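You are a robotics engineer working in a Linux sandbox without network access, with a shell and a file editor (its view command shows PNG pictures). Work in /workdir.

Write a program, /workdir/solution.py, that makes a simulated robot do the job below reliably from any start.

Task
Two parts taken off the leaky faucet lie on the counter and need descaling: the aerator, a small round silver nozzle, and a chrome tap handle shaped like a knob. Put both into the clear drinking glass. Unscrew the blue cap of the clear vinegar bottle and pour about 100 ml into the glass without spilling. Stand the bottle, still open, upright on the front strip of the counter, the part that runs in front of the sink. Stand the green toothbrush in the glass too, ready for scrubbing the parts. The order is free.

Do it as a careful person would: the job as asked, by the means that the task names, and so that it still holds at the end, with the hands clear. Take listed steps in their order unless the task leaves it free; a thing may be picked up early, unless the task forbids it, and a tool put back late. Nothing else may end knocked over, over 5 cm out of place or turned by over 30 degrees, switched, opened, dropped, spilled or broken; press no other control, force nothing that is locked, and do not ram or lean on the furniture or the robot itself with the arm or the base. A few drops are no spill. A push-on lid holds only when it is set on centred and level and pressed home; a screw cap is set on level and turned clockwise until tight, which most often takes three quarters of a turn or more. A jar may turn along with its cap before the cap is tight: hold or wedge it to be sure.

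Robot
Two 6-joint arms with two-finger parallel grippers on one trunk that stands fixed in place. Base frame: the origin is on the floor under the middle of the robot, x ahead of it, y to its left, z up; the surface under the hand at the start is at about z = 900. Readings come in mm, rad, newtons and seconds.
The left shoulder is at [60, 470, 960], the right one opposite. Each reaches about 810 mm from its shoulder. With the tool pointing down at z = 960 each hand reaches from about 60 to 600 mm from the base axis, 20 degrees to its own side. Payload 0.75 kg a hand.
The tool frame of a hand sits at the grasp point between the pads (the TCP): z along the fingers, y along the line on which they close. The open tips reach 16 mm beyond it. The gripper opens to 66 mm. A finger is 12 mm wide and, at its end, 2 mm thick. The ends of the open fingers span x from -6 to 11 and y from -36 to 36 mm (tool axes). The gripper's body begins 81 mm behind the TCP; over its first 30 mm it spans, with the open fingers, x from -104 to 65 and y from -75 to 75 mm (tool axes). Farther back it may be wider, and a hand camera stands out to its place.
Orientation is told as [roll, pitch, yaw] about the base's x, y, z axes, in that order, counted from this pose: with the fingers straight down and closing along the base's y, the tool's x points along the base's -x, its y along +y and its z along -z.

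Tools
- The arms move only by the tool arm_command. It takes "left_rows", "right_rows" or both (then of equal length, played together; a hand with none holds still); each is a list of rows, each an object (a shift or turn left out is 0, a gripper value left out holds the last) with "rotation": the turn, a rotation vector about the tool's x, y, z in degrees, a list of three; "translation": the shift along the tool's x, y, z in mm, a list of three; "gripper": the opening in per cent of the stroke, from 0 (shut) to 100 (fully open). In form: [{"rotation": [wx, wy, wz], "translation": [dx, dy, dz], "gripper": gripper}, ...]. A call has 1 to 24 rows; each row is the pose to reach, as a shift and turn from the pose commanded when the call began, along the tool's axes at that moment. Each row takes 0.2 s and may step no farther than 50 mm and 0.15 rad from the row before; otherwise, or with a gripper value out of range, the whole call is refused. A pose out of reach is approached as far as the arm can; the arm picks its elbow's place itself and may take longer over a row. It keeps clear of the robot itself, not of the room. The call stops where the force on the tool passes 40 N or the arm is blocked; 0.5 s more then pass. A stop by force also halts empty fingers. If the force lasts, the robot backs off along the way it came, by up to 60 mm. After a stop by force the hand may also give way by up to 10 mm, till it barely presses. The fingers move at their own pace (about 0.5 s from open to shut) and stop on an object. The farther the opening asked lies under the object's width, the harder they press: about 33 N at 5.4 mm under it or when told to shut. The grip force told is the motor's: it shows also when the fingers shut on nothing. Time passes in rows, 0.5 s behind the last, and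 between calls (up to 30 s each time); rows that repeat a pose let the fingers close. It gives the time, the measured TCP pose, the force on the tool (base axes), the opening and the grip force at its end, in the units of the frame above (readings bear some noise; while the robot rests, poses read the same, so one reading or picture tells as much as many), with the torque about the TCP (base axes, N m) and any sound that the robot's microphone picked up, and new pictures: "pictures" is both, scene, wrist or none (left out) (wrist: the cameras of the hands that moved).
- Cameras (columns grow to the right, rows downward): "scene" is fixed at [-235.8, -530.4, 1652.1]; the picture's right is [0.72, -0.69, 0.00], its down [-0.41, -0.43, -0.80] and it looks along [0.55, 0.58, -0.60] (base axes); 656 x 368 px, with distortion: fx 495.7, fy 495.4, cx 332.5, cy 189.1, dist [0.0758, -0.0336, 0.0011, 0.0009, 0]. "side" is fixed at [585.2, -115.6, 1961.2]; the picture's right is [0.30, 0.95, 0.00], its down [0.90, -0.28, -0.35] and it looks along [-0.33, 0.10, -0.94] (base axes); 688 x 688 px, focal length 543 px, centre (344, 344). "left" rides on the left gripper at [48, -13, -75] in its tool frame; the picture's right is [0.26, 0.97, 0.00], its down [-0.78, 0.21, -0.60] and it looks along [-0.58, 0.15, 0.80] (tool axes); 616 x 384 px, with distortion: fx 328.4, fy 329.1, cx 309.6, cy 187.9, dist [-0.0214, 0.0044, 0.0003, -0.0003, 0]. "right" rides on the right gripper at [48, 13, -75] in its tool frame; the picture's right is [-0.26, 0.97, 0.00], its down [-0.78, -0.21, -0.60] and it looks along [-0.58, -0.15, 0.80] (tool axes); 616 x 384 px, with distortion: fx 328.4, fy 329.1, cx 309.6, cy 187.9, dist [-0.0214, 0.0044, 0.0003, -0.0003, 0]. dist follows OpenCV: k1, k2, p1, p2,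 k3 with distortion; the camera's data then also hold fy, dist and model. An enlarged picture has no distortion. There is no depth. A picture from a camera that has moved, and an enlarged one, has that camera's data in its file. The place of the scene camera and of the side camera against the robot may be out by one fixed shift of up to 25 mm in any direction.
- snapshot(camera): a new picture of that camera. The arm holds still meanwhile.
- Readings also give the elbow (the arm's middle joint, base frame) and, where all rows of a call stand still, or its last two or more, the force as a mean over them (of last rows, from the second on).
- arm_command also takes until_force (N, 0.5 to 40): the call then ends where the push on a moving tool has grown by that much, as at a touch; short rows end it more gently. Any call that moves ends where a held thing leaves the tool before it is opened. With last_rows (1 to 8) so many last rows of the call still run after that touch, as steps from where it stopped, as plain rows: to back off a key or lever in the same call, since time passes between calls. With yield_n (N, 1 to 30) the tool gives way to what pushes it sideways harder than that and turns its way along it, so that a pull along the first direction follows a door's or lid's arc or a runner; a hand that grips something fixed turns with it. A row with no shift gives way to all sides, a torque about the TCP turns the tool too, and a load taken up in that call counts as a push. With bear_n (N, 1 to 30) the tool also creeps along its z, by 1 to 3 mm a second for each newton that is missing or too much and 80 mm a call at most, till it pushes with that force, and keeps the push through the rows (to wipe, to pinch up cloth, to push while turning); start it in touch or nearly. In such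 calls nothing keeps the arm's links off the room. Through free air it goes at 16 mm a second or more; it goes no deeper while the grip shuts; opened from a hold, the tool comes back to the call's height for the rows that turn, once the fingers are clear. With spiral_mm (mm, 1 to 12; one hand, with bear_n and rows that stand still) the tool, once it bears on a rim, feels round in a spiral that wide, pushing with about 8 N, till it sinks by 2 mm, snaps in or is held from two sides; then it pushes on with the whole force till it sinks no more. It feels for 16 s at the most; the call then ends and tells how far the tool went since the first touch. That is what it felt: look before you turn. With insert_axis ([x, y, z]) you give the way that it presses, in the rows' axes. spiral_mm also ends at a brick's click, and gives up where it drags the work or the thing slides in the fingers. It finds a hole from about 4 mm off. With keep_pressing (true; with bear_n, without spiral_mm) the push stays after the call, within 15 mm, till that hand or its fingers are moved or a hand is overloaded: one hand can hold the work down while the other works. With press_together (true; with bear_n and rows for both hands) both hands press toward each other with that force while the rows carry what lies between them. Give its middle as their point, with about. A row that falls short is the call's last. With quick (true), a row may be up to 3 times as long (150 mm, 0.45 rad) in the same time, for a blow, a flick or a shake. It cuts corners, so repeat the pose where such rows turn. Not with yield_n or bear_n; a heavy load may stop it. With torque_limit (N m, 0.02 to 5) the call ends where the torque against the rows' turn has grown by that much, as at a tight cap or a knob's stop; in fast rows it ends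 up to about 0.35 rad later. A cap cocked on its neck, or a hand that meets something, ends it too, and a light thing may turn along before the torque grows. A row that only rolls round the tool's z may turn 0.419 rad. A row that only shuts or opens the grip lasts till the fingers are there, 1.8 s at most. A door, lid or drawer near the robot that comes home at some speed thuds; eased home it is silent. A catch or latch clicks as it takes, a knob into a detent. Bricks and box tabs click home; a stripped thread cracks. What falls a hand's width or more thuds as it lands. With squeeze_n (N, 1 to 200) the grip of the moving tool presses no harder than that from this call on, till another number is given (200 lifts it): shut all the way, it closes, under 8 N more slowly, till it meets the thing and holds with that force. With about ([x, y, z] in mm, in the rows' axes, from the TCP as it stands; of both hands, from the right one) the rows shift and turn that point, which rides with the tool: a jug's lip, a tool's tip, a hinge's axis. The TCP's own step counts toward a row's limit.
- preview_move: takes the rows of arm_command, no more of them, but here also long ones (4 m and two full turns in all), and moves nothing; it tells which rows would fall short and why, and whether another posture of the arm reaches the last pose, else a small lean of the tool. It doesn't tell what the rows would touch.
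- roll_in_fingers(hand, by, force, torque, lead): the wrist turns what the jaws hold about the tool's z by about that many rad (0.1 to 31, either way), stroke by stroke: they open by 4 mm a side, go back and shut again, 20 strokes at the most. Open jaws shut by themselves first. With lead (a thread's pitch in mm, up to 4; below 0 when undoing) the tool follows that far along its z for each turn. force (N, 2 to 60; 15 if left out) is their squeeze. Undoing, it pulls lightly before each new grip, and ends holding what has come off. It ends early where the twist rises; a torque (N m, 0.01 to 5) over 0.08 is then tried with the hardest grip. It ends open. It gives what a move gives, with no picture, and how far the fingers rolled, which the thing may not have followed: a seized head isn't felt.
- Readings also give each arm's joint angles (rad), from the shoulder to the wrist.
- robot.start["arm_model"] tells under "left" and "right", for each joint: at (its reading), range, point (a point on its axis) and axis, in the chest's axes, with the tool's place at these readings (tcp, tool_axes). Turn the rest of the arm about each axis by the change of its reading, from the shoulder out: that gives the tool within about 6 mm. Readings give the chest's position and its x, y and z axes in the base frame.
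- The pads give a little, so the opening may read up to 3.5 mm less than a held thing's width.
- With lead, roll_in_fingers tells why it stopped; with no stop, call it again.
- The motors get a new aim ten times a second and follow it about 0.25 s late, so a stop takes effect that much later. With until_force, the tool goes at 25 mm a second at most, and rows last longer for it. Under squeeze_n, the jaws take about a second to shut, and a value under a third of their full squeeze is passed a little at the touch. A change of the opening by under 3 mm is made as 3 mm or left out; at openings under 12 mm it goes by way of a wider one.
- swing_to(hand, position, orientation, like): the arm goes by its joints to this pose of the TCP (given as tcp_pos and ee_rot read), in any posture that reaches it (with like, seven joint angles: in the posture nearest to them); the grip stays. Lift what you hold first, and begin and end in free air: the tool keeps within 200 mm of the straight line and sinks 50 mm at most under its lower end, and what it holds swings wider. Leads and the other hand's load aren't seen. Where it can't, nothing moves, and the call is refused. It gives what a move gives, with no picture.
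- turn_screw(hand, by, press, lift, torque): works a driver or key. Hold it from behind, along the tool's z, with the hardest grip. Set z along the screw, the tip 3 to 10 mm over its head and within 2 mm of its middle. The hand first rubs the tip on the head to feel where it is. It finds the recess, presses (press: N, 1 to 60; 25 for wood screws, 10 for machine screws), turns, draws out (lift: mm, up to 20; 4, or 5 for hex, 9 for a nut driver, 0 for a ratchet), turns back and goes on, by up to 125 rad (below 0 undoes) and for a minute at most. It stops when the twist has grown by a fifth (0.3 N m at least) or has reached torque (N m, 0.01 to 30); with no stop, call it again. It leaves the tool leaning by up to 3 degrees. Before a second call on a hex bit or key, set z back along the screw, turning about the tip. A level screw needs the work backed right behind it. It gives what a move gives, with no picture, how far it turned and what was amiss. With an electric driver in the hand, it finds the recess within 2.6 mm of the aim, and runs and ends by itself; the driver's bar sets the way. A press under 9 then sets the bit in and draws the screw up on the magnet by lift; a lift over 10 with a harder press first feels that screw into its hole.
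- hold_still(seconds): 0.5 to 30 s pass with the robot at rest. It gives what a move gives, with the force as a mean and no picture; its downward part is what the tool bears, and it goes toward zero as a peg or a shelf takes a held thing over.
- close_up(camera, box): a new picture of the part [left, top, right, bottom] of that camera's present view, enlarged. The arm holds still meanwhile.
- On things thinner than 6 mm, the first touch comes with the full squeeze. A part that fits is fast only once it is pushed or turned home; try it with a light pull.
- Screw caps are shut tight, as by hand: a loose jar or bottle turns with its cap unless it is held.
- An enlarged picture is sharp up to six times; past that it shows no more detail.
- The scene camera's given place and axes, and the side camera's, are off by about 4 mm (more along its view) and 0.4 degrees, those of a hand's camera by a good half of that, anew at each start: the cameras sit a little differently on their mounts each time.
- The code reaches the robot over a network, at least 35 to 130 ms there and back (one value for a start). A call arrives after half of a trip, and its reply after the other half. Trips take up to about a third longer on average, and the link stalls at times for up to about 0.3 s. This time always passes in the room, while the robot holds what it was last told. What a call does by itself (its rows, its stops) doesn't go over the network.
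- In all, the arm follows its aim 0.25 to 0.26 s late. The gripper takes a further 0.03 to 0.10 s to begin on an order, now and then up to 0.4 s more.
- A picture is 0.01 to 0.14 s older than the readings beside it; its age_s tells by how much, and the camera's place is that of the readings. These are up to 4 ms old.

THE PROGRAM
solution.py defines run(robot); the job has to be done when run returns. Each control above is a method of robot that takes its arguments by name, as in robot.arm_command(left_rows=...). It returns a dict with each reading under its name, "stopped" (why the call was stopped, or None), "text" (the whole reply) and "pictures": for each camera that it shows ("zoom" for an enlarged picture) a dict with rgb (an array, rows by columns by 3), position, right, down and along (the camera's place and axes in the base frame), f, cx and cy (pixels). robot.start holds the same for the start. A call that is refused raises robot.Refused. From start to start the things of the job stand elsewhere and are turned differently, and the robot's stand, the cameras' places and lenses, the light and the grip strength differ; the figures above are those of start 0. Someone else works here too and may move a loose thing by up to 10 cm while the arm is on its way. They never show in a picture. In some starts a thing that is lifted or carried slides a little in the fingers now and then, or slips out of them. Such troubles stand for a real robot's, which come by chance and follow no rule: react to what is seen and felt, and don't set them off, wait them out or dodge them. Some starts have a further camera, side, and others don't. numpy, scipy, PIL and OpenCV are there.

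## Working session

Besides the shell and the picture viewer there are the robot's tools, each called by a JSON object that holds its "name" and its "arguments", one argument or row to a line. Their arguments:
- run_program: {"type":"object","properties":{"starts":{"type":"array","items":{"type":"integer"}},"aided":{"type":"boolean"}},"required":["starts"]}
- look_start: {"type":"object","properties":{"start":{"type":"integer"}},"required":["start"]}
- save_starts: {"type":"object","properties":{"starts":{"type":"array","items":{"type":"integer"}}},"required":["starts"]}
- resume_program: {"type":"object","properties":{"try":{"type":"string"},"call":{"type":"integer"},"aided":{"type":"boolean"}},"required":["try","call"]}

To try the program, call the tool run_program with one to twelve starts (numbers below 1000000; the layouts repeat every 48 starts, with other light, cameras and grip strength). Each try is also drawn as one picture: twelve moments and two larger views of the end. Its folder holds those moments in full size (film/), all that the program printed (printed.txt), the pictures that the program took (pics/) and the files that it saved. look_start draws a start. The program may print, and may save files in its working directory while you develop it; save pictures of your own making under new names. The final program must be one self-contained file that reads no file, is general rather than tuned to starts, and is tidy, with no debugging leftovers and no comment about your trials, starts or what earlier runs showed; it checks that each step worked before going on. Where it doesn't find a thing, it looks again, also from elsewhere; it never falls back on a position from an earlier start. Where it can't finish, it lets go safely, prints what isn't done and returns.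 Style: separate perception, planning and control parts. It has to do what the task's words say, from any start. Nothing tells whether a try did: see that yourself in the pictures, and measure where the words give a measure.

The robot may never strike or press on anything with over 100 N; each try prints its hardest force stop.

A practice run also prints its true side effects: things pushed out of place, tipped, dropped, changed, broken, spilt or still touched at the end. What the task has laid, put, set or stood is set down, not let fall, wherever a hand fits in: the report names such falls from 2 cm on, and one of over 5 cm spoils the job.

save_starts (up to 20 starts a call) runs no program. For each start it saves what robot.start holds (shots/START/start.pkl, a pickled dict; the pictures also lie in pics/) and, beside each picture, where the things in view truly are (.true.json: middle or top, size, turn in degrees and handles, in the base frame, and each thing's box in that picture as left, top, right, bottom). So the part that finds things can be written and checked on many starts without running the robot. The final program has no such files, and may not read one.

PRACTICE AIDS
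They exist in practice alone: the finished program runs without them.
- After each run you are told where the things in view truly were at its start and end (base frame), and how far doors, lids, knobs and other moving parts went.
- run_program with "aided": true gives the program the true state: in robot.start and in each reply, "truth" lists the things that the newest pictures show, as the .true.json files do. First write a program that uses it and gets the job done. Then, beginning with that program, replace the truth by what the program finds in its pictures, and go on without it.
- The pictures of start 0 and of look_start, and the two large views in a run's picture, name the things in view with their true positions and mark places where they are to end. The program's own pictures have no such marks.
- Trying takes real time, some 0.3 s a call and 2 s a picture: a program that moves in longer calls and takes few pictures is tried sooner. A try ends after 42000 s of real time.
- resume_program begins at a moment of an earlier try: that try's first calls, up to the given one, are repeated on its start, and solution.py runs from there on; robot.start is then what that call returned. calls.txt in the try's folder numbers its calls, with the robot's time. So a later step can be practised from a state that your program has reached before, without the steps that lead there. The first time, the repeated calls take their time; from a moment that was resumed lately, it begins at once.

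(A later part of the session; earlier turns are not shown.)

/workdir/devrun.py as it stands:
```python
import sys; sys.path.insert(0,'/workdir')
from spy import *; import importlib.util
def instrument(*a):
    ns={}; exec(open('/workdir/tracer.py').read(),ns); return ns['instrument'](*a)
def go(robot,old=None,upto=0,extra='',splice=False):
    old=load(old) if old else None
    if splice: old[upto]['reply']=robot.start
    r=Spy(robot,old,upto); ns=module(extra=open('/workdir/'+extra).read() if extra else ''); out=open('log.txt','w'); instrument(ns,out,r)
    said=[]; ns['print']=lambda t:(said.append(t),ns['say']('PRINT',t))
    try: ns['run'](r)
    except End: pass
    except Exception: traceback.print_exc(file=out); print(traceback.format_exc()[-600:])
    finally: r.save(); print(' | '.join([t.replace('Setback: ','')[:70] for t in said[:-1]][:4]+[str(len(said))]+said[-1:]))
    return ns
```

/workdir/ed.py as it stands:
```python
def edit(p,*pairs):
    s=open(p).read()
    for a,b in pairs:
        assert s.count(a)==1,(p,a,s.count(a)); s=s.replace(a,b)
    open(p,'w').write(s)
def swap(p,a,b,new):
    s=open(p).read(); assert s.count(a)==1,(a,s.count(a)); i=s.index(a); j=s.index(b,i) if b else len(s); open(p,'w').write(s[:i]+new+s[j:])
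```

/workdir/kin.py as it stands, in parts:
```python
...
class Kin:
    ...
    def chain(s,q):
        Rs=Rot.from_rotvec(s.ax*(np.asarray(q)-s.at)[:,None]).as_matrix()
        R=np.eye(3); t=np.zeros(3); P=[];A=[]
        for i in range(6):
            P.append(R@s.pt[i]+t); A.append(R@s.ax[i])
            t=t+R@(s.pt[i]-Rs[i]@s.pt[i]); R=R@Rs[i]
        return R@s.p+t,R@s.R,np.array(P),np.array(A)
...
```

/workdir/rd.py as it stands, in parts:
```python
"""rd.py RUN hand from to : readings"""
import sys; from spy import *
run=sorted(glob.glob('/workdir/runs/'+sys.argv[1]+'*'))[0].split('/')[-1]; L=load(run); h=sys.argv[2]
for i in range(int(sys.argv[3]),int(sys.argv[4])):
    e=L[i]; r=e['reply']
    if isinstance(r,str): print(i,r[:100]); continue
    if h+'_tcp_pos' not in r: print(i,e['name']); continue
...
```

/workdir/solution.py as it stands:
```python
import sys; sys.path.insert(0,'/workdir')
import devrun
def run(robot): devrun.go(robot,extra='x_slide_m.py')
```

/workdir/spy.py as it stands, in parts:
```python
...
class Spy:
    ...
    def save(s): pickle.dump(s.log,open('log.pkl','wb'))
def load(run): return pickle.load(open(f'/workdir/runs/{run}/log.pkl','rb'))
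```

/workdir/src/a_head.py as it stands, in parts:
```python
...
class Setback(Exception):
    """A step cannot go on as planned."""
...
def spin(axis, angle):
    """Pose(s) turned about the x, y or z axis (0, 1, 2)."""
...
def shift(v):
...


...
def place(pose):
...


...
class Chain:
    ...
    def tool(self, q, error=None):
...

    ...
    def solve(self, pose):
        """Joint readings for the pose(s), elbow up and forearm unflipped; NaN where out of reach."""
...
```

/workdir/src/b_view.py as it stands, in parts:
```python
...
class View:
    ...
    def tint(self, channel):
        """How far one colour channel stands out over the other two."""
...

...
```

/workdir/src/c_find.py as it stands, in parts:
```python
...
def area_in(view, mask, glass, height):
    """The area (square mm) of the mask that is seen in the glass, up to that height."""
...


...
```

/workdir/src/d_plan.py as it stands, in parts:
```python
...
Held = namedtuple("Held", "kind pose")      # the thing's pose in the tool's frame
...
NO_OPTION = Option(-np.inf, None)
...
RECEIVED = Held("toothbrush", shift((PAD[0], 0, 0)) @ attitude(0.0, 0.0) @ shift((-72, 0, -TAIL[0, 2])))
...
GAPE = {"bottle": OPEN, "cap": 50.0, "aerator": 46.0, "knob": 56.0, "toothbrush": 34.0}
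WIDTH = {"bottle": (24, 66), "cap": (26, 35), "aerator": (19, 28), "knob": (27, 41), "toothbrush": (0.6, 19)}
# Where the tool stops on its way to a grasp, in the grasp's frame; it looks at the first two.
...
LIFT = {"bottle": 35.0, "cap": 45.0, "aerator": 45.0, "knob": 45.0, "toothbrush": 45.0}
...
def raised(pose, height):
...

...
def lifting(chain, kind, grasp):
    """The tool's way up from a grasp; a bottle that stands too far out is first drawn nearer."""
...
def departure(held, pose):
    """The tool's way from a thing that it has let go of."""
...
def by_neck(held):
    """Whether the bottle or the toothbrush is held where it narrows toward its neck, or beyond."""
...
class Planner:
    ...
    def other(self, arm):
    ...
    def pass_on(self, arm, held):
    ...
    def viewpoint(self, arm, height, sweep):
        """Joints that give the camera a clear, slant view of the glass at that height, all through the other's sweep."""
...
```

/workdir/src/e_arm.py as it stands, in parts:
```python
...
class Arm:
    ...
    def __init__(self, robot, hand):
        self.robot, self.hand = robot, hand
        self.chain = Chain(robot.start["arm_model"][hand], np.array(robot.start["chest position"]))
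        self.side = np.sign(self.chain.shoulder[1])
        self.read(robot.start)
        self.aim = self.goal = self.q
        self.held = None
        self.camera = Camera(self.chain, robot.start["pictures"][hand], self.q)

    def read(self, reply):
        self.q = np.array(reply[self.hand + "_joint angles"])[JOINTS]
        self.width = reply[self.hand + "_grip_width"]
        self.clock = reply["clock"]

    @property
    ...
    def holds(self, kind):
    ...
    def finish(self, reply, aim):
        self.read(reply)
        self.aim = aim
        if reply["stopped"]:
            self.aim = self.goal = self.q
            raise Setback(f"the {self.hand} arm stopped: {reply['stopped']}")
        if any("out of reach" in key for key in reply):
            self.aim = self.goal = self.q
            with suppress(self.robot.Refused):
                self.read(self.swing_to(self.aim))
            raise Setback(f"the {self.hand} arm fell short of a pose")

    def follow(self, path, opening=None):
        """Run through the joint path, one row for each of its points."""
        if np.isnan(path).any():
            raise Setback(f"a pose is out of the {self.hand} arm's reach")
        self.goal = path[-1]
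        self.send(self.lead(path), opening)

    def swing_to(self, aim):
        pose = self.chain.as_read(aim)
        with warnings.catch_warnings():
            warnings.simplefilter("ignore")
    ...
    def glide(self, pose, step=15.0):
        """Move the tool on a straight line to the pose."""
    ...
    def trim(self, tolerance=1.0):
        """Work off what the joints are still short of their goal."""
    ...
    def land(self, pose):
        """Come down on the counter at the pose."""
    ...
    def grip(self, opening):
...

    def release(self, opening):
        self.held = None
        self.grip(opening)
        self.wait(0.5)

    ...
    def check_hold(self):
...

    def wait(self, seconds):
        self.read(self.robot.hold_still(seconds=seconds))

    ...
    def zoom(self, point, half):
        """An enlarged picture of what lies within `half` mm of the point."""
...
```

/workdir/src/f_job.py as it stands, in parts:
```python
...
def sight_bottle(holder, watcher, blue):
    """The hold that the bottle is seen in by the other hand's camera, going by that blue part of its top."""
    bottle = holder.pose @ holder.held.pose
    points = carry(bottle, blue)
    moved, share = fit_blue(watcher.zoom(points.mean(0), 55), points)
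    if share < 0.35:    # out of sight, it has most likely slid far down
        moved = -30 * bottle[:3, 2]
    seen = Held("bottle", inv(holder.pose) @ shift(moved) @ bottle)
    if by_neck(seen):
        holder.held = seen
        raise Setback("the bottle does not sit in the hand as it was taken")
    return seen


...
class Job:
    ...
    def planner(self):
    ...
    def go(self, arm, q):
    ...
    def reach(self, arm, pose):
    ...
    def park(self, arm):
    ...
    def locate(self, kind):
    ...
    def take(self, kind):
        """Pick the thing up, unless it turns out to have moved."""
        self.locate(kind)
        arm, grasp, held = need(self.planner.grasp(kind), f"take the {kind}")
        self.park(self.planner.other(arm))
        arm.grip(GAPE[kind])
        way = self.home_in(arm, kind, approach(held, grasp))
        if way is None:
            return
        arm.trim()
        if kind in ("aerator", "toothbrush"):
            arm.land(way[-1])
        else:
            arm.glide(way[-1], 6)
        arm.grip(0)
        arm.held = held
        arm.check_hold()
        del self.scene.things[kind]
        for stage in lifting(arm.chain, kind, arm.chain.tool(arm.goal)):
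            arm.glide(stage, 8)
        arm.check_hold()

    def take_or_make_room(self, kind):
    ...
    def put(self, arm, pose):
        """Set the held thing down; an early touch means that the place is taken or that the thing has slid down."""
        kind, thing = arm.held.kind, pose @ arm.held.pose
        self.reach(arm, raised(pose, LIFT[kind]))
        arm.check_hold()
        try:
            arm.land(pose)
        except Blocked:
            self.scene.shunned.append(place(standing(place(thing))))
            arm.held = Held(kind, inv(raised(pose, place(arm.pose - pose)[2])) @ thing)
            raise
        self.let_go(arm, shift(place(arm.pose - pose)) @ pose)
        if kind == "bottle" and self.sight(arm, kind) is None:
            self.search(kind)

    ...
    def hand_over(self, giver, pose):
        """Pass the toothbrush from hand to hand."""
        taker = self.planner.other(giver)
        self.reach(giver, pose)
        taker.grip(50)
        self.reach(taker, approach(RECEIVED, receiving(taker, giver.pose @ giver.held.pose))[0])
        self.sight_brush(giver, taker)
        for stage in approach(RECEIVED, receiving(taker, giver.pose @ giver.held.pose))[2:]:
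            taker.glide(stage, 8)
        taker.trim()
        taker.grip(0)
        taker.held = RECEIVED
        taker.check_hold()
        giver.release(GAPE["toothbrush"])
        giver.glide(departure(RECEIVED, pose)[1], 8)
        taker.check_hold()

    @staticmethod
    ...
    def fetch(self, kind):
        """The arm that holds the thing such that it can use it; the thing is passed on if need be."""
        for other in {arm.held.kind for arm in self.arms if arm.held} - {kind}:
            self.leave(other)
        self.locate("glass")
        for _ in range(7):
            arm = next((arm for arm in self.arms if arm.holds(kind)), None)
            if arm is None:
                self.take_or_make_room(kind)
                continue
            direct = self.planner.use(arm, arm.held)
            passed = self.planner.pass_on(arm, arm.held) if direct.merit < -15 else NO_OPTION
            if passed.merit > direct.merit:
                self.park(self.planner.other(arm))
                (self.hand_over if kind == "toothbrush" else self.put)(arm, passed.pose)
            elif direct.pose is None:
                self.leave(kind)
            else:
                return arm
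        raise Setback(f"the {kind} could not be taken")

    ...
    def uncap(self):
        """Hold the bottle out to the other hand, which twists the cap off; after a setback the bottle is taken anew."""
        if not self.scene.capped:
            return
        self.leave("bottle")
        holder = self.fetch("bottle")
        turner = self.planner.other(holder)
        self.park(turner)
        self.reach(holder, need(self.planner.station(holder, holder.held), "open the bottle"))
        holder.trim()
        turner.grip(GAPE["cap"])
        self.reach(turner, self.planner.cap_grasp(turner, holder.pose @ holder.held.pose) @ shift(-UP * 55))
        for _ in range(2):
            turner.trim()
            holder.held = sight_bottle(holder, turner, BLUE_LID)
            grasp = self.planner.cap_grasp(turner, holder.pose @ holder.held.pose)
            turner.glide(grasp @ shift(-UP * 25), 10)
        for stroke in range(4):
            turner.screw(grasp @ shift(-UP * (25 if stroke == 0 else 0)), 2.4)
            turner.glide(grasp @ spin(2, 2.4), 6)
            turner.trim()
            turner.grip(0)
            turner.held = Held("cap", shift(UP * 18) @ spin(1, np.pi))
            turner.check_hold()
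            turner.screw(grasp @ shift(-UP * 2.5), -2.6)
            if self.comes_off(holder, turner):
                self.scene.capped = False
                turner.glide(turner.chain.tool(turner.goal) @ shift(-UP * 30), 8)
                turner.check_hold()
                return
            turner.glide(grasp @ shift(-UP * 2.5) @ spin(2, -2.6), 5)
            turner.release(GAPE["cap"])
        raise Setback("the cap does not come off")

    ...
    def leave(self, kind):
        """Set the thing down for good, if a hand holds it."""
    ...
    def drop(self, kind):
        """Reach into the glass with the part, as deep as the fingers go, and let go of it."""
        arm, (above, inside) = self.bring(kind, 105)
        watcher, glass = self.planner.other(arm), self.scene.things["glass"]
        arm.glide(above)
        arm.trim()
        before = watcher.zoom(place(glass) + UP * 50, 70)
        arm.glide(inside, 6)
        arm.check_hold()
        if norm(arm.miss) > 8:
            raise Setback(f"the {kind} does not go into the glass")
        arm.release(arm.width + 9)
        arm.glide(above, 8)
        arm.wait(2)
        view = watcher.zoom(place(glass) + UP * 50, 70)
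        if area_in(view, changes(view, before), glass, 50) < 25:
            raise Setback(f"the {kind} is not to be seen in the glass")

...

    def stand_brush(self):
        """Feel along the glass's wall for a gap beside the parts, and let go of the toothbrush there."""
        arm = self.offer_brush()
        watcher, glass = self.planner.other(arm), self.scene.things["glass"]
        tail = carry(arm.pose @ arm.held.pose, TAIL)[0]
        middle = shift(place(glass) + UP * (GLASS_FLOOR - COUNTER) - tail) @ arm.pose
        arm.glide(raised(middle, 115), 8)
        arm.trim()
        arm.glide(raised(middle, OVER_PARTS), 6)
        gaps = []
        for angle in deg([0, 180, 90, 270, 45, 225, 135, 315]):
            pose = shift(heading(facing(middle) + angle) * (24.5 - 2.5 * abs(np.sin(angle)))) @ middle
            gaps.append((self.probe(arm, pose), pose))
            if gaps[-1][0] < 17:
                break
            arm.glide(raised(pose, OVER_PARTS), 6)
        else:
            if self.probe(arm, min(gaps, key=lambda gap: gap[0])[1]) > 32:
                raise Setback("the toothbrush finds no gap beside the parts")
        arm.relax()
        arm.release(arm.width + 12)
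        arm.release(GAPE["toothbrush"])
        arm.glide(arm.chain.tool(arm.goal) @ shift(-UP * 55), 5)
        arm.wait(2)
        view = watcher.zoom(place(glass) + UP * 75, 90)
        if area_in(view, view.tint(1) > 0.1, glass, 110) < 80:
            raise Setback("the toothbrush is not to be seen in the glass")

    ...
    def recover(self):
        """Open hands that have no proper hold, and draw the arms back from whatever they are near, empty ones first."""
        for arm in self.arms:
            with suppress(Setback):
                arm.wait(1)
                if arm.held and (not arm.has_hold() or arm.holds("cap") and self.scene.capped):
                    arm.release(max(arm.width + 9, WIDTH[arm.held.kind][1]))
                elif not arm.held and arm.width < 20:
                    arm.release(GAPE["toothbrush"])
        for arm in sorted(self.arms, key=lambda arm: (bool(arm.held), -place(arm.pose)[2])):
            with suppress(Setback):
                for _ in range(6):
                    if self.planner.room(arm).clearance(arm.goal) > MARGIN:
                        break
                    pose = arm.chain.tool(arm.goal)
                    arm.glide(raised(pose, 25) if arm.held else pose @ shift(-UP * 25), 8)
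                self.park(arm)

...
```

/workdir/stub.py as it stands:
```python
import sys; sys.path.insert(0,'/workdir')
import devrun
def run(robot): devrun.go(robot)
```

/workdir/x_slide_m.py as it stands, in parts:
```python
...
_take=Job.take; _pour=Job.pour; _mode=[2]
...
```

View /workdir/v/b.png

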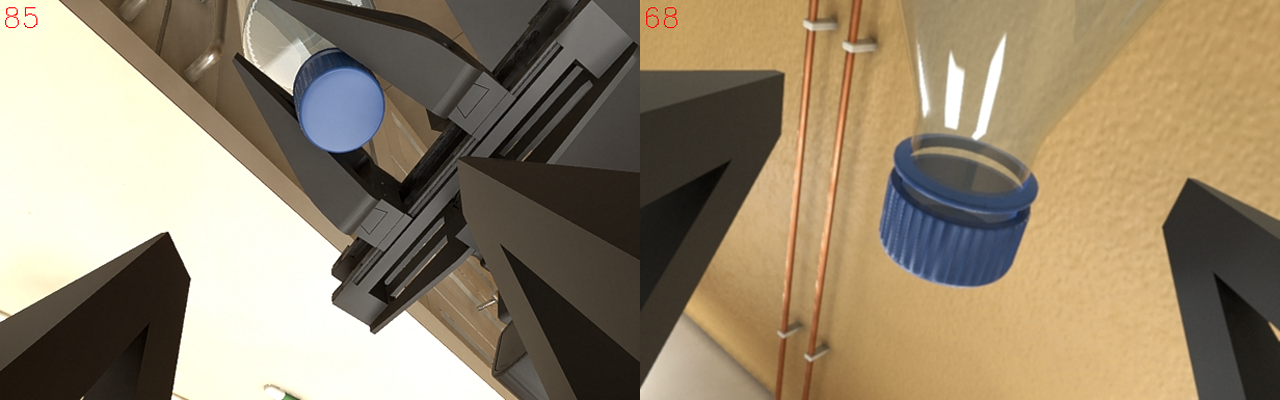

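View /workdir/v/a.png

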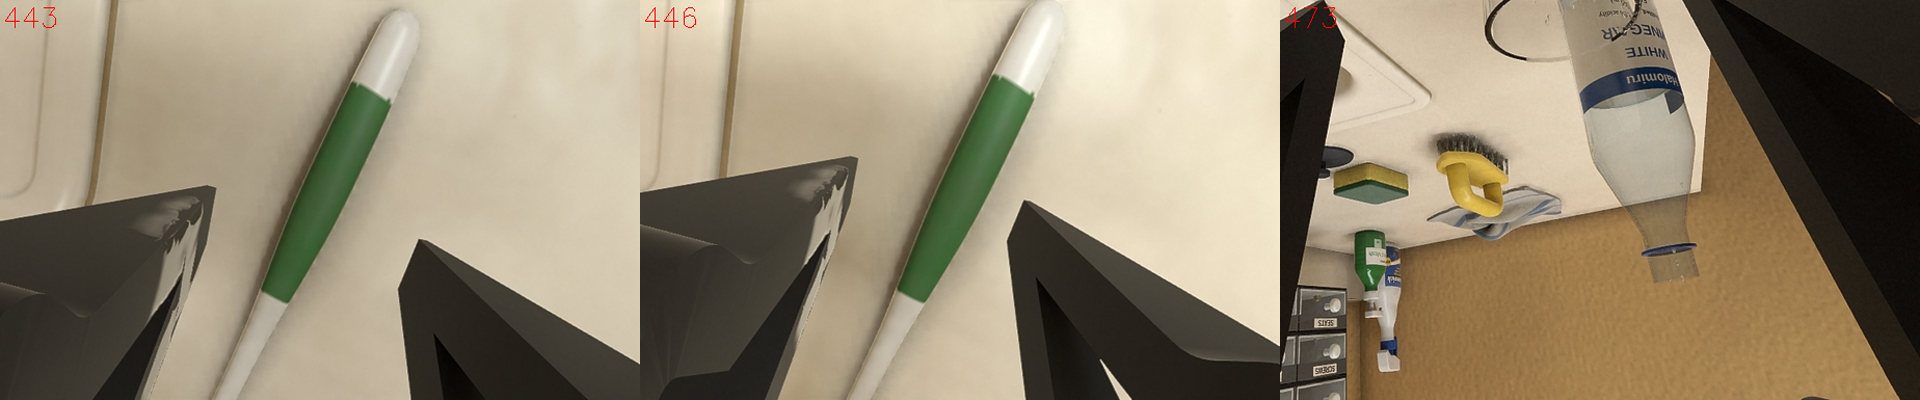

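```bash
cd /workdir && export OMP_NUM_THREADS=1 OPENBLAS_NUM_THREADS=1 && ./lg 045_start604 "#551 recover" | cut -c1-120; python rd.py 045_start604 left 552 579; echo; ./lg 046_start705 "leave bottle" | grep -n -B3 -A12 "left the" | tail -42 | cut -c1-110; python - <<'E'
from PIL import Image
import glob
fs=sorted(glob.glob('runs/045_start604/film/*')); print([f.split('/')[-1] for f in fs])
ims=[Image.open(f) for f in fs[-3:]]
out=Image.new('RGB',(1920,400))
for i,im in enumerate(ims): out.paste(im,(640*i,0))
out.save('v/a.png')
E
```

```text
#551 recover
#555 clear_hands
 #555 leave toothbrush
  #555 put L P[388, 528, 917]
#576 withdraw
PRINT Not done: standing the toothbrush in the glass.
552 hold_  [ 386.    -0.6 1180.7] [  4.9 -16.    3. ] 8.8 32.9 689.3  
553 hold_  [ 385.8   -0.5 1180.9] [  4.8 -14.8   2. ] 8.8 32.8 690.9  
554 swing  [ 385.5   -0.6 1181.5] [  4.5 -12.7   2. ] 8.8 32.9 694.0  
555 hold_  [ 385.4   -0.5 1181.8] [  3.9 -11.5   1.3] 8.8 32.9 695.4  
556 swing  [ 294.8  131.5 1243.5] [  4.8 -11.7   5.6] 8.8 32.8 697.2  
557 hold_  [ 294.6  131.7 1242.6] [  3.7 -11.5   5.4] 8.8 32.7 698.6  
558 swing  [385.5 527.2 958.9] [-12.   -3.1  -1.7] 9.2 32.8 701.2  
559 hold_  [385.5 527.5 958.9] [-9.4 -3.5 -1.8] 8.8 32.9 702.5  
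560 arm_c 4 [389.5 530.4 937.7] [ 1.4 -0.6  7.3] 8.8 32.5 703.9  
561 arm_c 2 [388.4 530.4 933.7] [ 2.7 -0.9  7.3] 8.8 33.1 704.9  
562 arm_c 2 [388.1 530.5 934.9] [-13.4  -3.7  -2.2] 8.8 33.0 705.8  
563 arm_c 2 [388.7 531.1 935.2] [11.   0.7 -2.6] 8.8 32.6 706.8  
564 arm_c 1 [389.5 530.2 933.5] [14.3  2.3 -0.4] 8.8 32.9 707.6  
565 arm_c 1 [389.5 530.3 930.8] [6.7 1.2 4.3] 8.8 33.2 708.3  
566 arm_c 1 [389.2 530.6 926.6] [-2.3 -0.7  5.8] 8.8 32.8 709.1  
567 arm_c 1 [389.1 529.2 924.2] [1.3 0.3 7.3] 8.8 32.9 709.9  
568 arm_c 1 [389.4 529.5 921. ] [1.7 0.  7.8] 8.8 32.8 710.7  
569 arm_c 1 [389.4 529.7 919.3] [ 1.9 -0.2  7.9] 8.8 33.4 711.5  
570 arm_c 1 [389.1 529.7 915.4] [ 2.2 -0.6  6.3] 8.8 32.8 712.2  
571 arm_c 1 [389.2 529.9 914.9] [ 8.5 -0.5 15.2] 8.8 33.7 713.0  
572 arm_c 1 [389.2 530.  914.8] [ 9.7 -0.3 21.3] 8.8 32.7 713.8  
573 arm_c 2 [389.  529.7 915.2] [-2.2 -0.9  0.3] 8.8 32.5 714.8  
574 arm_c 2 [389.4 528.1 915.4] [ 8.6 -0.3  4.3] 33.6 0.0 715.9  
575 hold_  [389.4 528.1 915.4] [ 6.2 -1.5  3. ] 33.6 0.1 717.0  
576 arm_c 7 [407.1 534.3 965.8] [-15.5  -2.6  -3.5] 34.0 0.0 719.0  
577 swing  [ 342.4  451.6 1374.2] [ 2.5 -2.6 -8.1] 34.0 0.1 721.6  
578 hold_  [ 342.1  451.3 1374.5] [ 1.2  2.8 -5.6] 34.0 0.0 723.0  

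26-#223 recover
27-#227 leave bottle
28- #227 put L P[438, 45, 1057]
29:  !! follow Setback the left arm stopped: stopped in row 5 (left hand): the held thing left the tool; the c
30: !! put Setback the left arm stopped: stopped in row 5 (left hand): the held thing left the tool; the comma
31:!! leave Setback the left arm stopped: stopped in row 5 (left hand): the held thing left the tool; the comm
32:PRINT Setback: the left arm stopped: stopped in row 5 (left hand): the held thing left the tool; the comman
33-#228 recover
34-#230 leave bottle
35- #230 put L P[438, 45, 1057]
36- !! put Blocked the left hand has met something too early
37-!! leave Blocked the left hand has met something too early
38-PRINT Setback: the left hand has met something too early.
39-#235 recover
40-#240 leave bottle
41- #240 put L P[514, 16, 1099]
42-   #255 fit_blue -> ([7.04, -3.25, 1.07] 0.6)
43-  #255 refine bottle -> True P[513, 24, 900]
44-#255 drop aerator
['00_0s.png', '01_26s.png', '02_62s.png', '03_97s.png', '04_126s.png', '05_183s.png', '06_231s.png', '07_325s.png', '08_402s.png', '09_497s.png', '10_683s.png', '11_723s.png']
```

View /workdir/v/a.png

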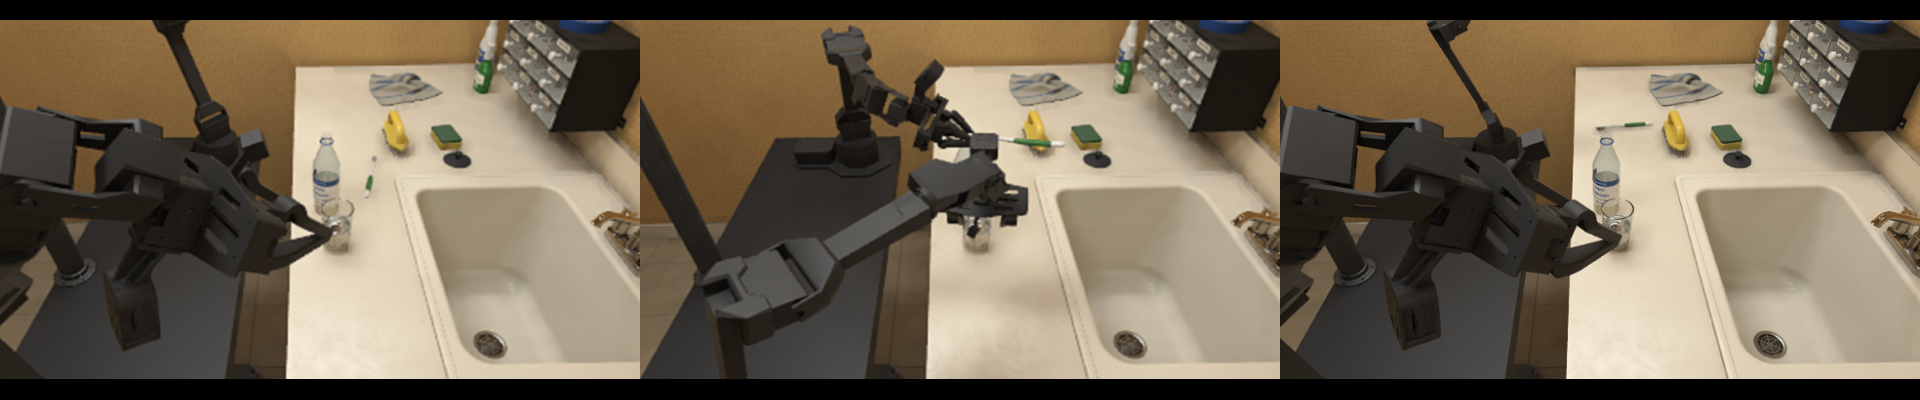

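```bash
cd /workdir && export OMP_NUM_THREADS=1 OPENBLAS_NUM_THREADS=1 && ./lg 045_start301 stand_brush | head -24 | cut -c1-120; python - <<'E'
import glob,re,pickle,numpy as np,collections,os
W=collections.defaultdict(list)
for d in sorted(glob.glob('runs/03[3-8]_*')+glob.glob('runs/04[0-6]_*')):
    if not os.path.exists(d+'/log.pkl'): continue
    L=pickle.load(open(d+'/log.pkl','rb')); t=open(d+'/log.txt').read()
    takes=[(int(m[1]),m[2]) for m in re.finditer(r'#(\d+) take (\w+)',t)]
    for h in ('left','right'):
        seq=[]; t0=None
        for i,e in enumerate(L):
            r=e['reply']
            if isinstance(r,str) or h+'_grip_width' not in r: continue
            w,f=r[h+'_grip_width'],r[h+'_gripper_force']
            if f>20:
                if not seq: kind=([k for n,k in takes if n<=i] or ['?'])[-1]; t0=r['clock']; z0=r[h+'_tcp_pos'][2]
                seq.append(w)
                if r['stopped'] and 'left the tool' in r['stopped'] and h in r['stopped']: print(d[5:],'slip',kind,'w',seq[0],'>',w,'after %.0f s'%(r['clock']-t0),'dz %.0f'%(r[h+'_tcp_pos'][2]-z0))
            elif seq:
                key=kind
                if kind=='bottle': key='body' if seq[0]>40 else 'cap' if z0>1110 else 'neck'
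                W[key].append((seq[0],min(seq),d[5:])); seq=[]
    del L
for k,v in W.items():
    a=np.array([x[:2] for x in v]); print(k,len(v),'first',np.percentile(a[:,0],[0,10,50,90,100]),'min',[(x[1],x[2]) for x in sorted(v,key=lambda x:x[1])[:7]])
E
```

```text
#1032 stand_brush
 #1032 offer_brush
   #1032 take toothbrush
    #1038 refine toothbrush -> True P[539, 258, 900] yaw 93
    #1043 refine toothbrush -> True P[539, 258, 900] yaw 93
    #1066 refine glass -> True P[555, -15, 900]
   #1066 watch L 135 -> True
  #1070 fit_brush P[534, 2, 1188] P[68, 0, 43] -> (P[70, 0, 44] 0.926)
   !! follow Setback the left arm stopped: stopped in row 1 (left hand): the held thing left the tool; the commanded pos
  !! sink Setback the left arm stopped: stopped in row 1 (left hand): the held thing left the tool; the commanded pose i
 !! probe Setback the left arm stopped: stopped in row 1 (left hand): the held thing left the tool; the commanded pose i
!! stand_brush Setback the left arm stopped: stopped in row 1 (left hand): the held thing left the tool; the commanded p
PRINT Setback: the left arm stopped: stopped in row 1 (left hand): the held thing left the tool; the commanded pose is n
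#1090 recover
#1098 stand_brush
 #1098 offer_brush
   #1098 take toothbrush
    #1098 search toothbrush
     #1146 find toothbrush -> False None
     #1194 find toothbrush -> False None
     #1248 find toothbrush -> True P[603, -112, 900] yaw 114
   !! take NoRoom there is no room to take the toothbrush
   #1248 take bottle
     #1252 fit_blue -> ([-4.82, -23.84, 21.21] 0)
033_start21 slip toothbrush w 6.7 > 0.0 after 3 s dz 46
035_start28 slip toothbrush w 14.0 > 0.0 after 3 s dz 39
036_start26 slip knob w 33.6 > 0.0 after 12 s dz 176
037_start42 slip bottle w 30.8 > 0.0 after 4 s dz 1
037_start42 slip bottle w 54.6 > 0.0 after 308 s dz 47
038_start115 slip knob w 36.4 > 0.0 after 3 s dz 45
040_start402 slip knob w 34.0 > 0.0 after 6 s dz 117
045_start301 slip toothbrush w 7.5 > 0.0 after 40 s dz 153
045_start301 slip knob w 33.6 > 0.0 after 3 s dz 37
046_start503 slip knob w 33.3 > 0.0 after 5 s dz 165
046_start705 slip bottle w 52.4 > 26.5 after 21 s dz 47
body 51 first [52.4 52.9 53.6 54.4 54.6] min [(0.0, '037_start42'), (23.8, '045_start301'), (26.5, '046_start705'), (44.8, '045_start604'), (48.0, '044_start402'), (50.2, '035_start28'), (50.6, '038_start115')]
toothbrush 50 first [ 0.   4.1  7.6 14.  14.3] min [(0.0, '033_start21'), (0.0, '033_start21'), (0.0, '033_start21'), (0.0, '035_start28'), (0.0, '045_start301'), (2.2, '037_start39'), (2.2, '040_start402')]
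cap 43 first [ 0.  29.7 30.1 30.4 30.8] min [(0.0, '037_start42'), (0.0, '037_start42'), (0.0, '037_start42'), (0.0, '037_start42'), (0.0, '037_start42'), (29.6, '038_start45'), (29.6, '045_start604')]
aerator 37 first [ 0.  23.1 23.3 23.5 23.6] min [(0.0, '035_start36'), (23.0, '033_start20'), (23.0, '033_start22'), (23.0, '033_start25'), (23.1, '035_start26'), (23.1, '036_start26'), (23.1, '038_start44')]
knob 51 first [32.8 33.2 33.7 36.4 36.8] min [(0.0, '036_start26'), (0.0, '038_start115'), (0.0, '040_start402'), (0.0, '045_start301'), (0.0, '046_start503'), (32.1, '046_start503'), (32.8, '038_start47')]
neck 10 first [0. 0. 0. 0. 0.] min [(0.0, '045_start301'), (0.0, '045_start301'), (0.0, '045_start301'), (0.0, '045_start301'), (0.0, '045_start301'), (0.0, '045_start301'), (0.0, '045_start301')]
```

```bash
cd /workdir && export OMP_NUM_THREADS=1 OPENBLAS_NUM_THREADS=1 && python - <<'E'
from ed import *
edit('src/d_plan.py',('''WIDTH = {"bottle": (24, 66),''','''WIDTH = {"bottle": (18, 66),'''))
edit('src/e_arm.py',('''        self.held = None
        self.camera''','''        self.held = None
        self.trusted = False    # whether the thing can be taken to sit in the hand as believed
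        self.camera'''),
('''        self.clock = reply["clock"]
''','''        self.pressing = reply[self.hand + "_gripper_force"] > 10
        self.clock = reply["clock"]
'''),
('''        self.aim = aim
        if reply["stopped"]:
            self.aim = self.goal = self.q
            raise Setback(f"the {self.hand} arm stopped: {reply['stopped']}")
''','''        self.aim = aim
        if reply["stopped"]:
            self.aim = self.goal = self.q
            raise Setback(f"the {self.hand} arm stopped: {reply['stopped']}")
'''),
('''            raise Setback(f"the {self.hand} arm fell short of a pose")
''','''            raise Setback(f"the {self.hand} arm fell short of a pose")
        if self.note_slide():
            self.goal = self.q
            raise Setback(f"the bottle is sliding through the {self.hand} hand")

    def note_slide(self):
        """Narrowing fingers show that the bottle slides down, to hang by its collar; tells whether that is news."""
        way = NECK - inv(self.held.pose)[2, 3] if self.holds("bottle") and self.width < 47.5 else 0
        if way > 10:
            self.held = Held("bottle", self.held.pose @ shift(-UP * way))
        return way > 10
'''))
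swap('src/e_arm.py','    def release(self, opening):','    def wait(self, seconds):','''    def close_on(self, held):
        self.grip(0)
        self.check_width(held.kind)
        self.held, self.trusted = held, True

    def release(self, opening):
        self.held = None
        self.grip(opening)
        self.wait(0.5)

    def has_hold(self):
        return bool(self.held) and self.width > 0.6

    def check_width(self, kind):
        low, high = WIDTH[kind]
        if not low < self.width < high:
            raise Setback(f"the {self.hand} hand has no proper hold on the {kind}")

''')
edit('src/f_job.py',('''    if share < 0.35:    # out of sight, it has most likely slid far down
        moved = -30 * bottle[:3, 2]
''','''    if share < 0.35:
        raise Setback("the bottle's top is not to be seen")
'''),
('"the bottle does not sit in the hand as it was taken"','"the bottle has slid down in the fingers"'),
('''        arm.grip(0)
        arm.held = held
        arm.check_hold()
        del self.scene.things[kind]
        for stage in lifting(arm.chain, kind, arm.chain.tool(arm.goal)):
            arm.glide(stage, 8)
        arm.check_hold()
''','''        arm.close_on(held)
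        del self.scene.things[kind]
        for stage in lifting(arm.chain, kind, arm.chain.tool(arm.goal)):
            arm.glide(stage, 8)
        arm.check_width(kind)
'''),
('''        self.reach(arm, raised(pose, LIFT[kind]))
        arm.check_hold()
''','''        if not arm.trusted:     # it may hang far lower than believed
            with suppress(NoPath):
                self.reach(arm, raised(pose, 130))
        self.reach(arm, raised(pose, LIFT[kind]))
        if not arm.has_hold():
            raise Setback(f"the {kind} has fallen out of the hand")
'''),
('''        taker.grip(0)
        taker.held = RECEIVED
        taker.check_hold()
''','''        taker.close_on(RECEIVED)
'''),
('''        giver.glide(departure(RECEIVED, pose)[1], 8)
        taker.check_hold()
''','''        giver.glide(departure(RECEIVED, pose)[1], 8)
        taker.check_width("toothbrush")
'''),
('''        """The arm that holds the thing such that it can use it; the thing is passed on if need be."""''',
'''        """The arm that holds the thing such that it can use it; from a poor or doubtful hold it is passed on."""'''),
('''            passed = self.planner.pass_on(arm, arm.held) if direct.merit < -15 else NO_OPTION
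            if passed.merit > direct.merit:
                self.park(self.planner.other(arm))
                (self.hand_over if kind == "toothbrush" else self.put)(arm, passed.pose)
''','''            merit = direct.merit - 1000 * (not arm.trusted)
            plan, move = self.planner.relay, self.put
            if kind == "toothbrush" and arm.trusted:
                plan, move = self.planner.handover, self.hand_over
            passed = plan(arm, arm.held) if merit < -15 else NO_OPTION
            if passed.merit > merit:
                self.park(self.planner.other(arm))
                move(arm, passed.pose)
'''),
('''                arm.check_hold()
                return arm, self''','''                arm.check_width(kind)
                return arm, self'''),
('''        """Hold the bottle out to the other hand, which twists the cap off; after a setback the bottle is taken anew."""
        if not self.scene.capped:
            return
        self.leave("bottle")
''','''        """Hold the bottle out to the other hand, which twists the cap off."""
        if not self.scene.capped:
            return
'''),
('''            turner.grip(0)
            turner.held = Held("cap", shift(UP * 18) @ spin(1, np.pi))
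            turner.check_hold()
''','''            turner.close_on(Held("cap", shift(UP * 18) @ spin(1, np.pi)))
'''),
('''8)
                turner.check_hold()
''','''8)
                turner.check_width("cap")
'''),
('''        arm.glide(inside, 6)
        arm.check_hold()
''','''        arm.glide(inside, 6)
        arm.check_width(kind)
'''),
('''    def stand_brush(self):
        """Feel along the glass's wall for a gap beside the parts, and let go of the toothbrush there."""
''','''    def sees_brush(self, watcher):
        """Whether that hand's camera sees the toothbrush in the glass."""
        glass = self.scene.things["glass"]
        view = watcher.zoom(place(glass) + UP * 75, 90)
        return area_in(view, view.tint(1) > 0.1, glass, 110) > 80

    def brush_fell_in(self):
        """Whether a toothbrush that has gone missing is seen in the glass, from both sides."""
        if "toothbrush" in self.scene.things or any(arm.held for arm in self.arms):
            return False
        self.locate("glass")
        for watcher in self.arms:
            self.park(self.planner.other(watcher))
            watcher.grip(OPEN)
            self.go(watcher, self.planner.viewpoint(watcher, 135, ()))
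            if not self.sees_brush(watcher):
                return False
        return True

    def stand_brush(self):
        """Feel along the glass's wall for a gap beside the parts, and let go of the toothbrush there."""
        with suppress(NoPath):
            if self.brush_fell_in():
                return
'''),
('''        view = watcher.zoom(place(glass) + UP * 75, 90)
        if area_in(view, view.tint(1) > 0.1, glass, 110) < 80:
''','''        if not self.sees_brush(watcher):
'''),
('''        """Open hands that have no proper hold, and draw''','''        """Open fingers that are shut to no purpose, and draw'''),
('''                if arm.held and (not arm.has_hold() or arm.holds("cap") and self.scene.capped):
                    arm.release(max(arm.width + 9, WIDTH[arm.held.kind][1]))
                elif not arm.held and arm.width < 20:
                    arm.release(GAPE["toothbrush"])
''','''                arm.note_slide()
                arm.trusted = False
                if (arm.pressing or arm.held) and not arm.has_hold() or arm.holds("cap") and self.scene.capped:
                    arm.release(max(arm.width + 9, 28))
'''),
('''        for _ in range(6):
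            try:
                step''','''        for _ in range(8):
            try:
                step'''))
E
grep -n "check_hold" src/*.py tracer.py; awk 'length>125' src/*.py; cat tracer.py; python t_same.py - 046_start705 038_start44 2>&1 | tail -5; python t_same.py - 035_start29 035_start34 2>&1 | tail
```

```text
"""dev: wraps the program's methods so that they log"""
import functools,time,numpy as np
def instrument(ns,out,spy=None):
    depth=[0]
    def say(*a): print(' '*depth[0]+' '.join(map(str,a)),file=out,flush=True)
    ns['say']=say
    def short(x):
        if isinstance(x,np.ndarray):
            if x.shape==(4,4): return 'P%s'%x[:3,3].round(0).astype(int).tolist()
            if x.shape==(6,): return 'q%s'%np.degrees(x).round().astype(int).tolist()
            if x.size<=4: return str(x.round(2).tolist())
            return 'arr'
        if isinstance(x,(float,np.floating)): return '%.3g'%x
        if hasattr(x,'hand') and isinstance(x.hand,str): return x.hand[0].upper()
        if isinstance(x,(tuple,list)): return '('+' '.join(map(short,x[:4]))+')'
        if isinstance(x,(str,int,bool,np.bool_)) or x is None: return str(x)
        return ''
    def wrap(f,name,enter,after=None):
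        @functools.wraps(f)
        def g(*a,**k):
            head=name+' '+' '.join(filter(None,map(short,a)))
            if enter: say('#%d'%(spy.calls if spy else 0),head)
            depth[0]+=1
            try: r=f(*a,**k)
            except Exception as e:
                depth[0]-=1; say('!!',name,type(e).__name__,e); raise
            depth[0]-=1
            if not enter: say('#%d'%(spy.calls if spy else 0),head,'->',short(r) if r is not None else '',after(*a) if after else '')
            return r
        return g
    def patch(cls,names,enter,after=None):
        for n in names.split():
            if n not in ns[cls].__dict__: continue
            raw=ns[cls].__dict__[n]; st=isinstance(raw,staticmethod)
            g=wrap(raw.__func__ if st else raw,n,enter,after); setattr(ns[cls],n,staticmethod(g) if st else g)
    patch('Job','survey look_over search take put hand_over bring uncap leave pour drop stand_brush recover bout line_up offer_brush clear_hands withdraw',True)
    patch('Job','comes_off probe watch',False)
    patch('Arm','follow swing trim grip sink',False,lambda a,*r:'t=%.0f miss %s w=%.1f'%(a.clock,a.miss.round(1).tolist(),a.width))
    patch('Scene','find refine',False,lambda s,k,*r:short(s.things.get(k))+(' yaw %.0f'%np.degrees(ns['azimuth'](s.things[k][:3,0])) if k in s.things else ''))
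    patch('Pour','dose bout right',True)
    patch('Pour','look',False,lambda p:'tilt %.1f true %.1f t=%.1f'%(np.degrees(p.tilt),np.degrees(np.arccos((p.arm.pose@p.arm.held.pose)[2,2])),p.arm.clock))
    for n in('fit_blue','liquid_in','fit_brush','area_in'): ns[n]=wrap(ns[n],n,False)
replay differs at 213 arm_command hold_still
046_start705 429 213 max diff 0.0000 first None The glass holds about 111 ml.
replay differs at 275 swing_to arm_command
038_start44 469 275 max diff 0.0000 first None The glass holds about 108 ml.
035_start29 404 404 max diff 99.0000 first 101 The job is done.
035_start34 393 393 max diff 99.0000 first 99 The job is done.
```

```bash
cd /workdir && cat > x_all.py <<'E'

_done=set(); _take=Job.take; _probe=Job.probe
def _squeeze(arm,n):
    arm.read(arm.robot.arm_command(**{arm.hand+'_rows':[{'gripper':0}]*3,'squeeze_n':n}))
def _take2(self,kind):
    _take(self,kind)
    arm=next((a for a in self.arms if a.holds(kind)),None)
    if arm is None or kind in _done: return
    if kind=='bottle':
        _done.add(kind); held=arm.held; pose=raised(arm.chain.tool(arm.goal),-35)
        arm.land(pose); w=arm.width; arm.held=None; arm.grip(66); arm.glide(raised(pose,45),6); arm.trim(); arm.grip(0); arm.held=held
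        print('slide: %.1f > %.1f'%(w,arm.width)); arm.glide(raised(pose,47),6)
    if kind=='toothbrush' and by_neck(arm.held):
        _done.add(kind); q=arm.chain.solve(raised(arm.chain.tool(arm.goal),110))
        if np.isnan(q).any(): return
        self.go(arm,q); w=arm.width; _squeeze(arm,1.2); arm.wait(1.5); _squeeze(arm,200); print('swivel: %.1f > %.1f'%(w,arm.width))
def _probe2(arm,pose):
    if 'probe' not in _done:
        _done.add('probe'); arm.glide(raised(pose,OVER_PARTS-20),6); held=arm.held; arm.release(20); arm.wait(1); arm.grip(0); arm.held=held
        raise Setback('made to fall in')
    return _probe(arm,pose)
Job.take=_take2; Job.probe=staticmethod(_probe2)
E
sed "s/devrun.go(robot)/devrun.go(robot,extra='x_all.py')/" stub.py > solution.py; sed -i "s/'comes_off probe watch'/'comes_off probe watch sees_brush brush_fell_in'/" tracer.py; sed -i 's/said\[:-1\]\]\[:4\]/said[:-1]][:9]/; s/\[:70\] for/[:48] for/' devrun.py
```

```text
(no output)
```

{"name": "run_program", "arguments": {
  "starts": [301,604]
}}

```text
start 301: the program ran to its end; ended at 847 s after 680 calls; force stops 0; side effects: none; picture: runs/047_start301/film.png
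truly, at the start (base frame, mm): aerator middle [541.0, -292.0, 905.0], turned -136.0 degrees; glass middle [553.0, -15.0, 955.0], turned 170.0 degrees; cold tap handle middle [508.0, -223.0, 924.0], turned 54.0 degrees; vinegar bottle middle [514.0, 110.0, 1009.0], turned -121.0 degrees; counter front strip top [485.0, -100.0, 900.0], turned -90.0 degrees; toothbrush middle [536.0, 295.0, 908.0], turned 93.0 degrees; scrubbing brush middle [660.0, 455.0, 942.0], turned -87.0 degrees; vinegar bottle cap middle [514.0, 110.0, 1113.0], turned -121.0 degrees
truly, at the end (base frame, mm): aerator middle [569.0, -13.0, 921.0], turned -136.0 degrees; glass middle [553.0, -15.0, 955.0], turned 170.0 degrees; cold tap handle middle [546.0, -11.0, 947.0], turned 98.0 degrees; vinegar bottle middle [560.0, -491.0, 1009.0], turned 169.0 degrees; counter front strip top [485.0, -100.0, 900.0], turned -90.0 degrees; toothbrush middle [547.0, 9.0, 1012.0], turned 133.0 degrees
truly, parts that move: top left unit drawer slides from 0 (shut) to 495 (open) mm: 0 at the start, 0 to 0 on the way, 0 at the end; second left unit drawer slides from 0 (shut) to 495 (open) mm: 0 at the start, 0 to 0 on the way, 0 at the end; spout outlet turns from 0 (shut) to 0 (open) degrees: 0 at the start, 0 to 0 on the way, 0 at the end; right unit drawer slides from 0 (shut) to 495 (open) mm: 0 at the start, 0 to 0 on the way, 0 at the end; right sink cupboard door turns from 0 (shut) to 100 (open) degrees: 0 at the start, 0 to 0 on the way, 0 at the end; left sink cupboard door turns from 0 (shut) to 100 (open) degrees: 0 at the start, 0 to 0 on the way, 0 at the end
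slide: 53.6 > 44.9 | the bottle is sliding through the left hand. | the left hand has met something too early. | The glass holds about 102 ml. | the right arm stopped: stopped in row 6 (right h | swivel: 7.5 > 7.2 | made to fall in. | 8 | The job is done.

start 604: the program ran to its end; ended at 929 s after 778 calls; force stops 0; side effects: none; picture: runs/047_start604/film.png
truly, at the start (base frame, mm): aerator middle [535.0, -253.0, 905.0], turned -124.0 degrees; glass middle [405.0, 2.0, 955.0], turned -110.0 degrees; cold tap handle middle [398.0, -137.0, 924.0], turned 116.0 degrees; vinegar bottle middle [427.0, 100.0, 1009.0], turned -81.0 degrees; counter front strip top [435.0, -50.0, 900.0], turned -90.0 degrees; toothbrush middle [529.0, 180.0, 908.0], turned 75.0 degrees; scrubbing brush middle [610.0, 437.0, 942.0], turned -87.0 degrees; vinegar bottle cap middle [427.0, 100.0, 1113.0], turned -81.0 degrees
truly, at the end (base frame, mm): aerator middle [426.0, -1.0, 921.0], turned -119.0 degrees; glass middle [428.0, -16.0, 955.0], turned -106.0 degrees; cold tap handle middle [432.0, -20.0, 946.0], turned 49.0 degrees; vinegar bottle middle [381.0, 130.0, 1009.0], turned -34.0 degrees; counter front strip top [435.0, -50.0, 900.0], turned -90.0 degrees; toothbrush middle [444.0, 2.0, 1011.0], turned 49.0 degrees
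truly, parts that move: right unit drawer slides from 0 (shut) to 495 (open) mm: 0 at the start, 0 to 0 on the way, 0 at the end; spout outlet turns from 0 (shut) to 0 (open) degrees: 0 at the start, 0 to 0 on the way, 0 at the end; right sink cupboard door turns from 0 (shut) to 100 (open) degrees: 0 at the start, 0 to 0 on the way, 0 at the end; swing spout turns from -60 (shut) to 60 (open) degrees: 17 at the start, 17 to 17 on the way, 17 at the end
the bottle is sliding through the left hand. | slide: 53.6 > 43.6 | the bottle is sliding through the left hand. | the bottle has slid down in the fingers. | The glass holds about 95 ml. | made to fall in. | the right arm stopped: stopped (right hand): the | 8 | The job is done.
```

```bash
cd /workdir; export OMP_NUM_THREADS=1 OPENBLAS_NUM_THREADS=1; ./lg 047_start604 uncap | grep -v "fit_blue\|^ *!!" | cut -c1-150 | head -90; python - <<'E'
import json,glob
f=sorted(glob.glob('shots/13/*scene*.true.json')+glob.glob('shots/13/pics/*scene*.true.json')+glob.glob('shots/*/*/*.true.json'))[0]
j=json.load(open(f)); print(f,[t for t in (j if isinstance(j,list) else j.get('things',j)) if 'strip' in str(t)])
E
```

```text
#58 uncap
 #58 take bottle
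  #64 refine bottle -> True P[425, 99, 900]
  #66 refine bottle -> True P[425, 100, 900]
PRINT Setback: the bottle is sliding through the left hand.
#71 recover
#76 uncap
 #76 put L P[375, 109, 1090]
  #105 refine bottle -> True P[375, 111, 900]
 #105 take bottle
  #112 refine bottle -> True P[375, 111, 900]
  #116 refine bottle -> True P[375, 111, 900]
  PRINT slide: 53.6 > 43.6
PRINT Setback: the bottle is sliding through the left hand.
#142 recover
#147 uncap
 #147 put L P[375, 109, 1090]
  #179 refine bottle -> True P[375, 112, 900]
 #179 take bottle
  #185 refine bottle -> True P[375, 112, 900]
  #190 refine bottle -> True P[375, 112, 900]
PRINT Setback: the bottle has slid down in the fingers.
#207 recover
#213 uncap
 #213 put L P[400, 105, 1043]
  #238 refine bottle -> True P[396, 113, 900]
 #238 take bottle
  #245 refine bottle -> True P[396, 113, 900]
  #250 refine bottle -> True P[395, 113, 900]
 #284 comes_off L R -> True
#285 leave cap
 #285 put R P[356, -618, 918]
#300 pour
   #309 refine glass -> True P[406, 4, 900]
  #309 watch L 105 -> True
    63.0:104/5
  #314 bout 100
    80.0:101/3 80.8:66/3 81.6:67/5 82.4:72/7 83.2:12/43 83.8:26/53 84.3:39/56 84.9:48/100 85.4:59/93 86.0:73/89 86.5:88/90 77.5:95/99
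  PRINT The glass holds about 95 ml.
#365 leave bottle
 #367 put L P[389, 118, 1012]
  #389 refine bottle -> True P[375, 134, 900]
#389 drop aerator
  #389 take aerator
   #400 refine aerator -> True P[533, -254, 900]
   #405 refine aerator -> True P[533, -254, 900]
   #429 refine glass -> True P[406, -1, 900]
  #429 watch R 105 -> True
 #440 area_in P[406, -1, 900] 50 -> 642
#440 drop knob
  #440 take knob
   #450 refine knob -> True P[399, -140, 900] yaw 110
   #455 refine knob -> True P[399, -139, 900] yaw 110
   #475 refine glass -> True P[405, -1, 900]
  #475 watch R 105 -> True
 #486 area_in P[405, -1, 900] 50 -> 2.35e+03
#486 stand_brush
 #486 brush_fell_in  -> False
 #486 offer_brush
   #486 take toothbrush
    #497 refine toothbrush -> True P[518, 145, 900] yaw 75
    #502 refine toothbrush -> True P[518, 145, 900] yaw 75
   #517 hand_over L P[356, -25, 1108]
    #533 fit_brush P[356, -25, 1109] P[-2, 1, 20] -> (P[-2, 1, 20] 0.916)
    #551 refine glass -> True P[406, -1, 900]
   #551 watch R 135 -> True
  #555 fit_brush P[405, -1, 1185] P[75, 0, 4] -> (P[74, 0, 12] 0.967)
PRINT Setback: made to fall in.
#565 recover
#572 stand_brush
 #572 brush_fell_in  -> False
 #572 offer_brush
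   #572 put R P[420, -187, 905]
   #590 take toothbrush
    #597 refine toothbrush -> True P[360, -255, 900] yaw 41
   #598 take toothbrush
    #602 refine toothbrush -> True P[361, -254, 900] yaw 41
    #607 refine toothbrush -> True P[361, -254, 900] yaw 41
PRINT Setback: the right arm stopped: stopped (right hand): the held thing left the tool; the commanded pose is now the measured o
#622 recover
#628 stand_brush
   #632 area_in P[406, -1, 900] 110 -> 24.2
  #632 sees_brush L -> False
 #632 brush_fell_in  -> False
 #632 offer_brush
   #632 take toothbrush
    #632 search toothbrush
     #686 find toothbrush -> True P[473, -163, 900] yaw 45
    #693 refine toothbrush -> True P[475, -161, 900] yaw 44
    #697 refine toothbrush -> True P[475, -161, 900] yaw 44
shots/0/pics/000_left.true.json [{'name': 'counter front strip', 'top': [385.0, -100.0, 900.0], 'size': [2000.0, 260.0], 'yaw': -90.0}]
```

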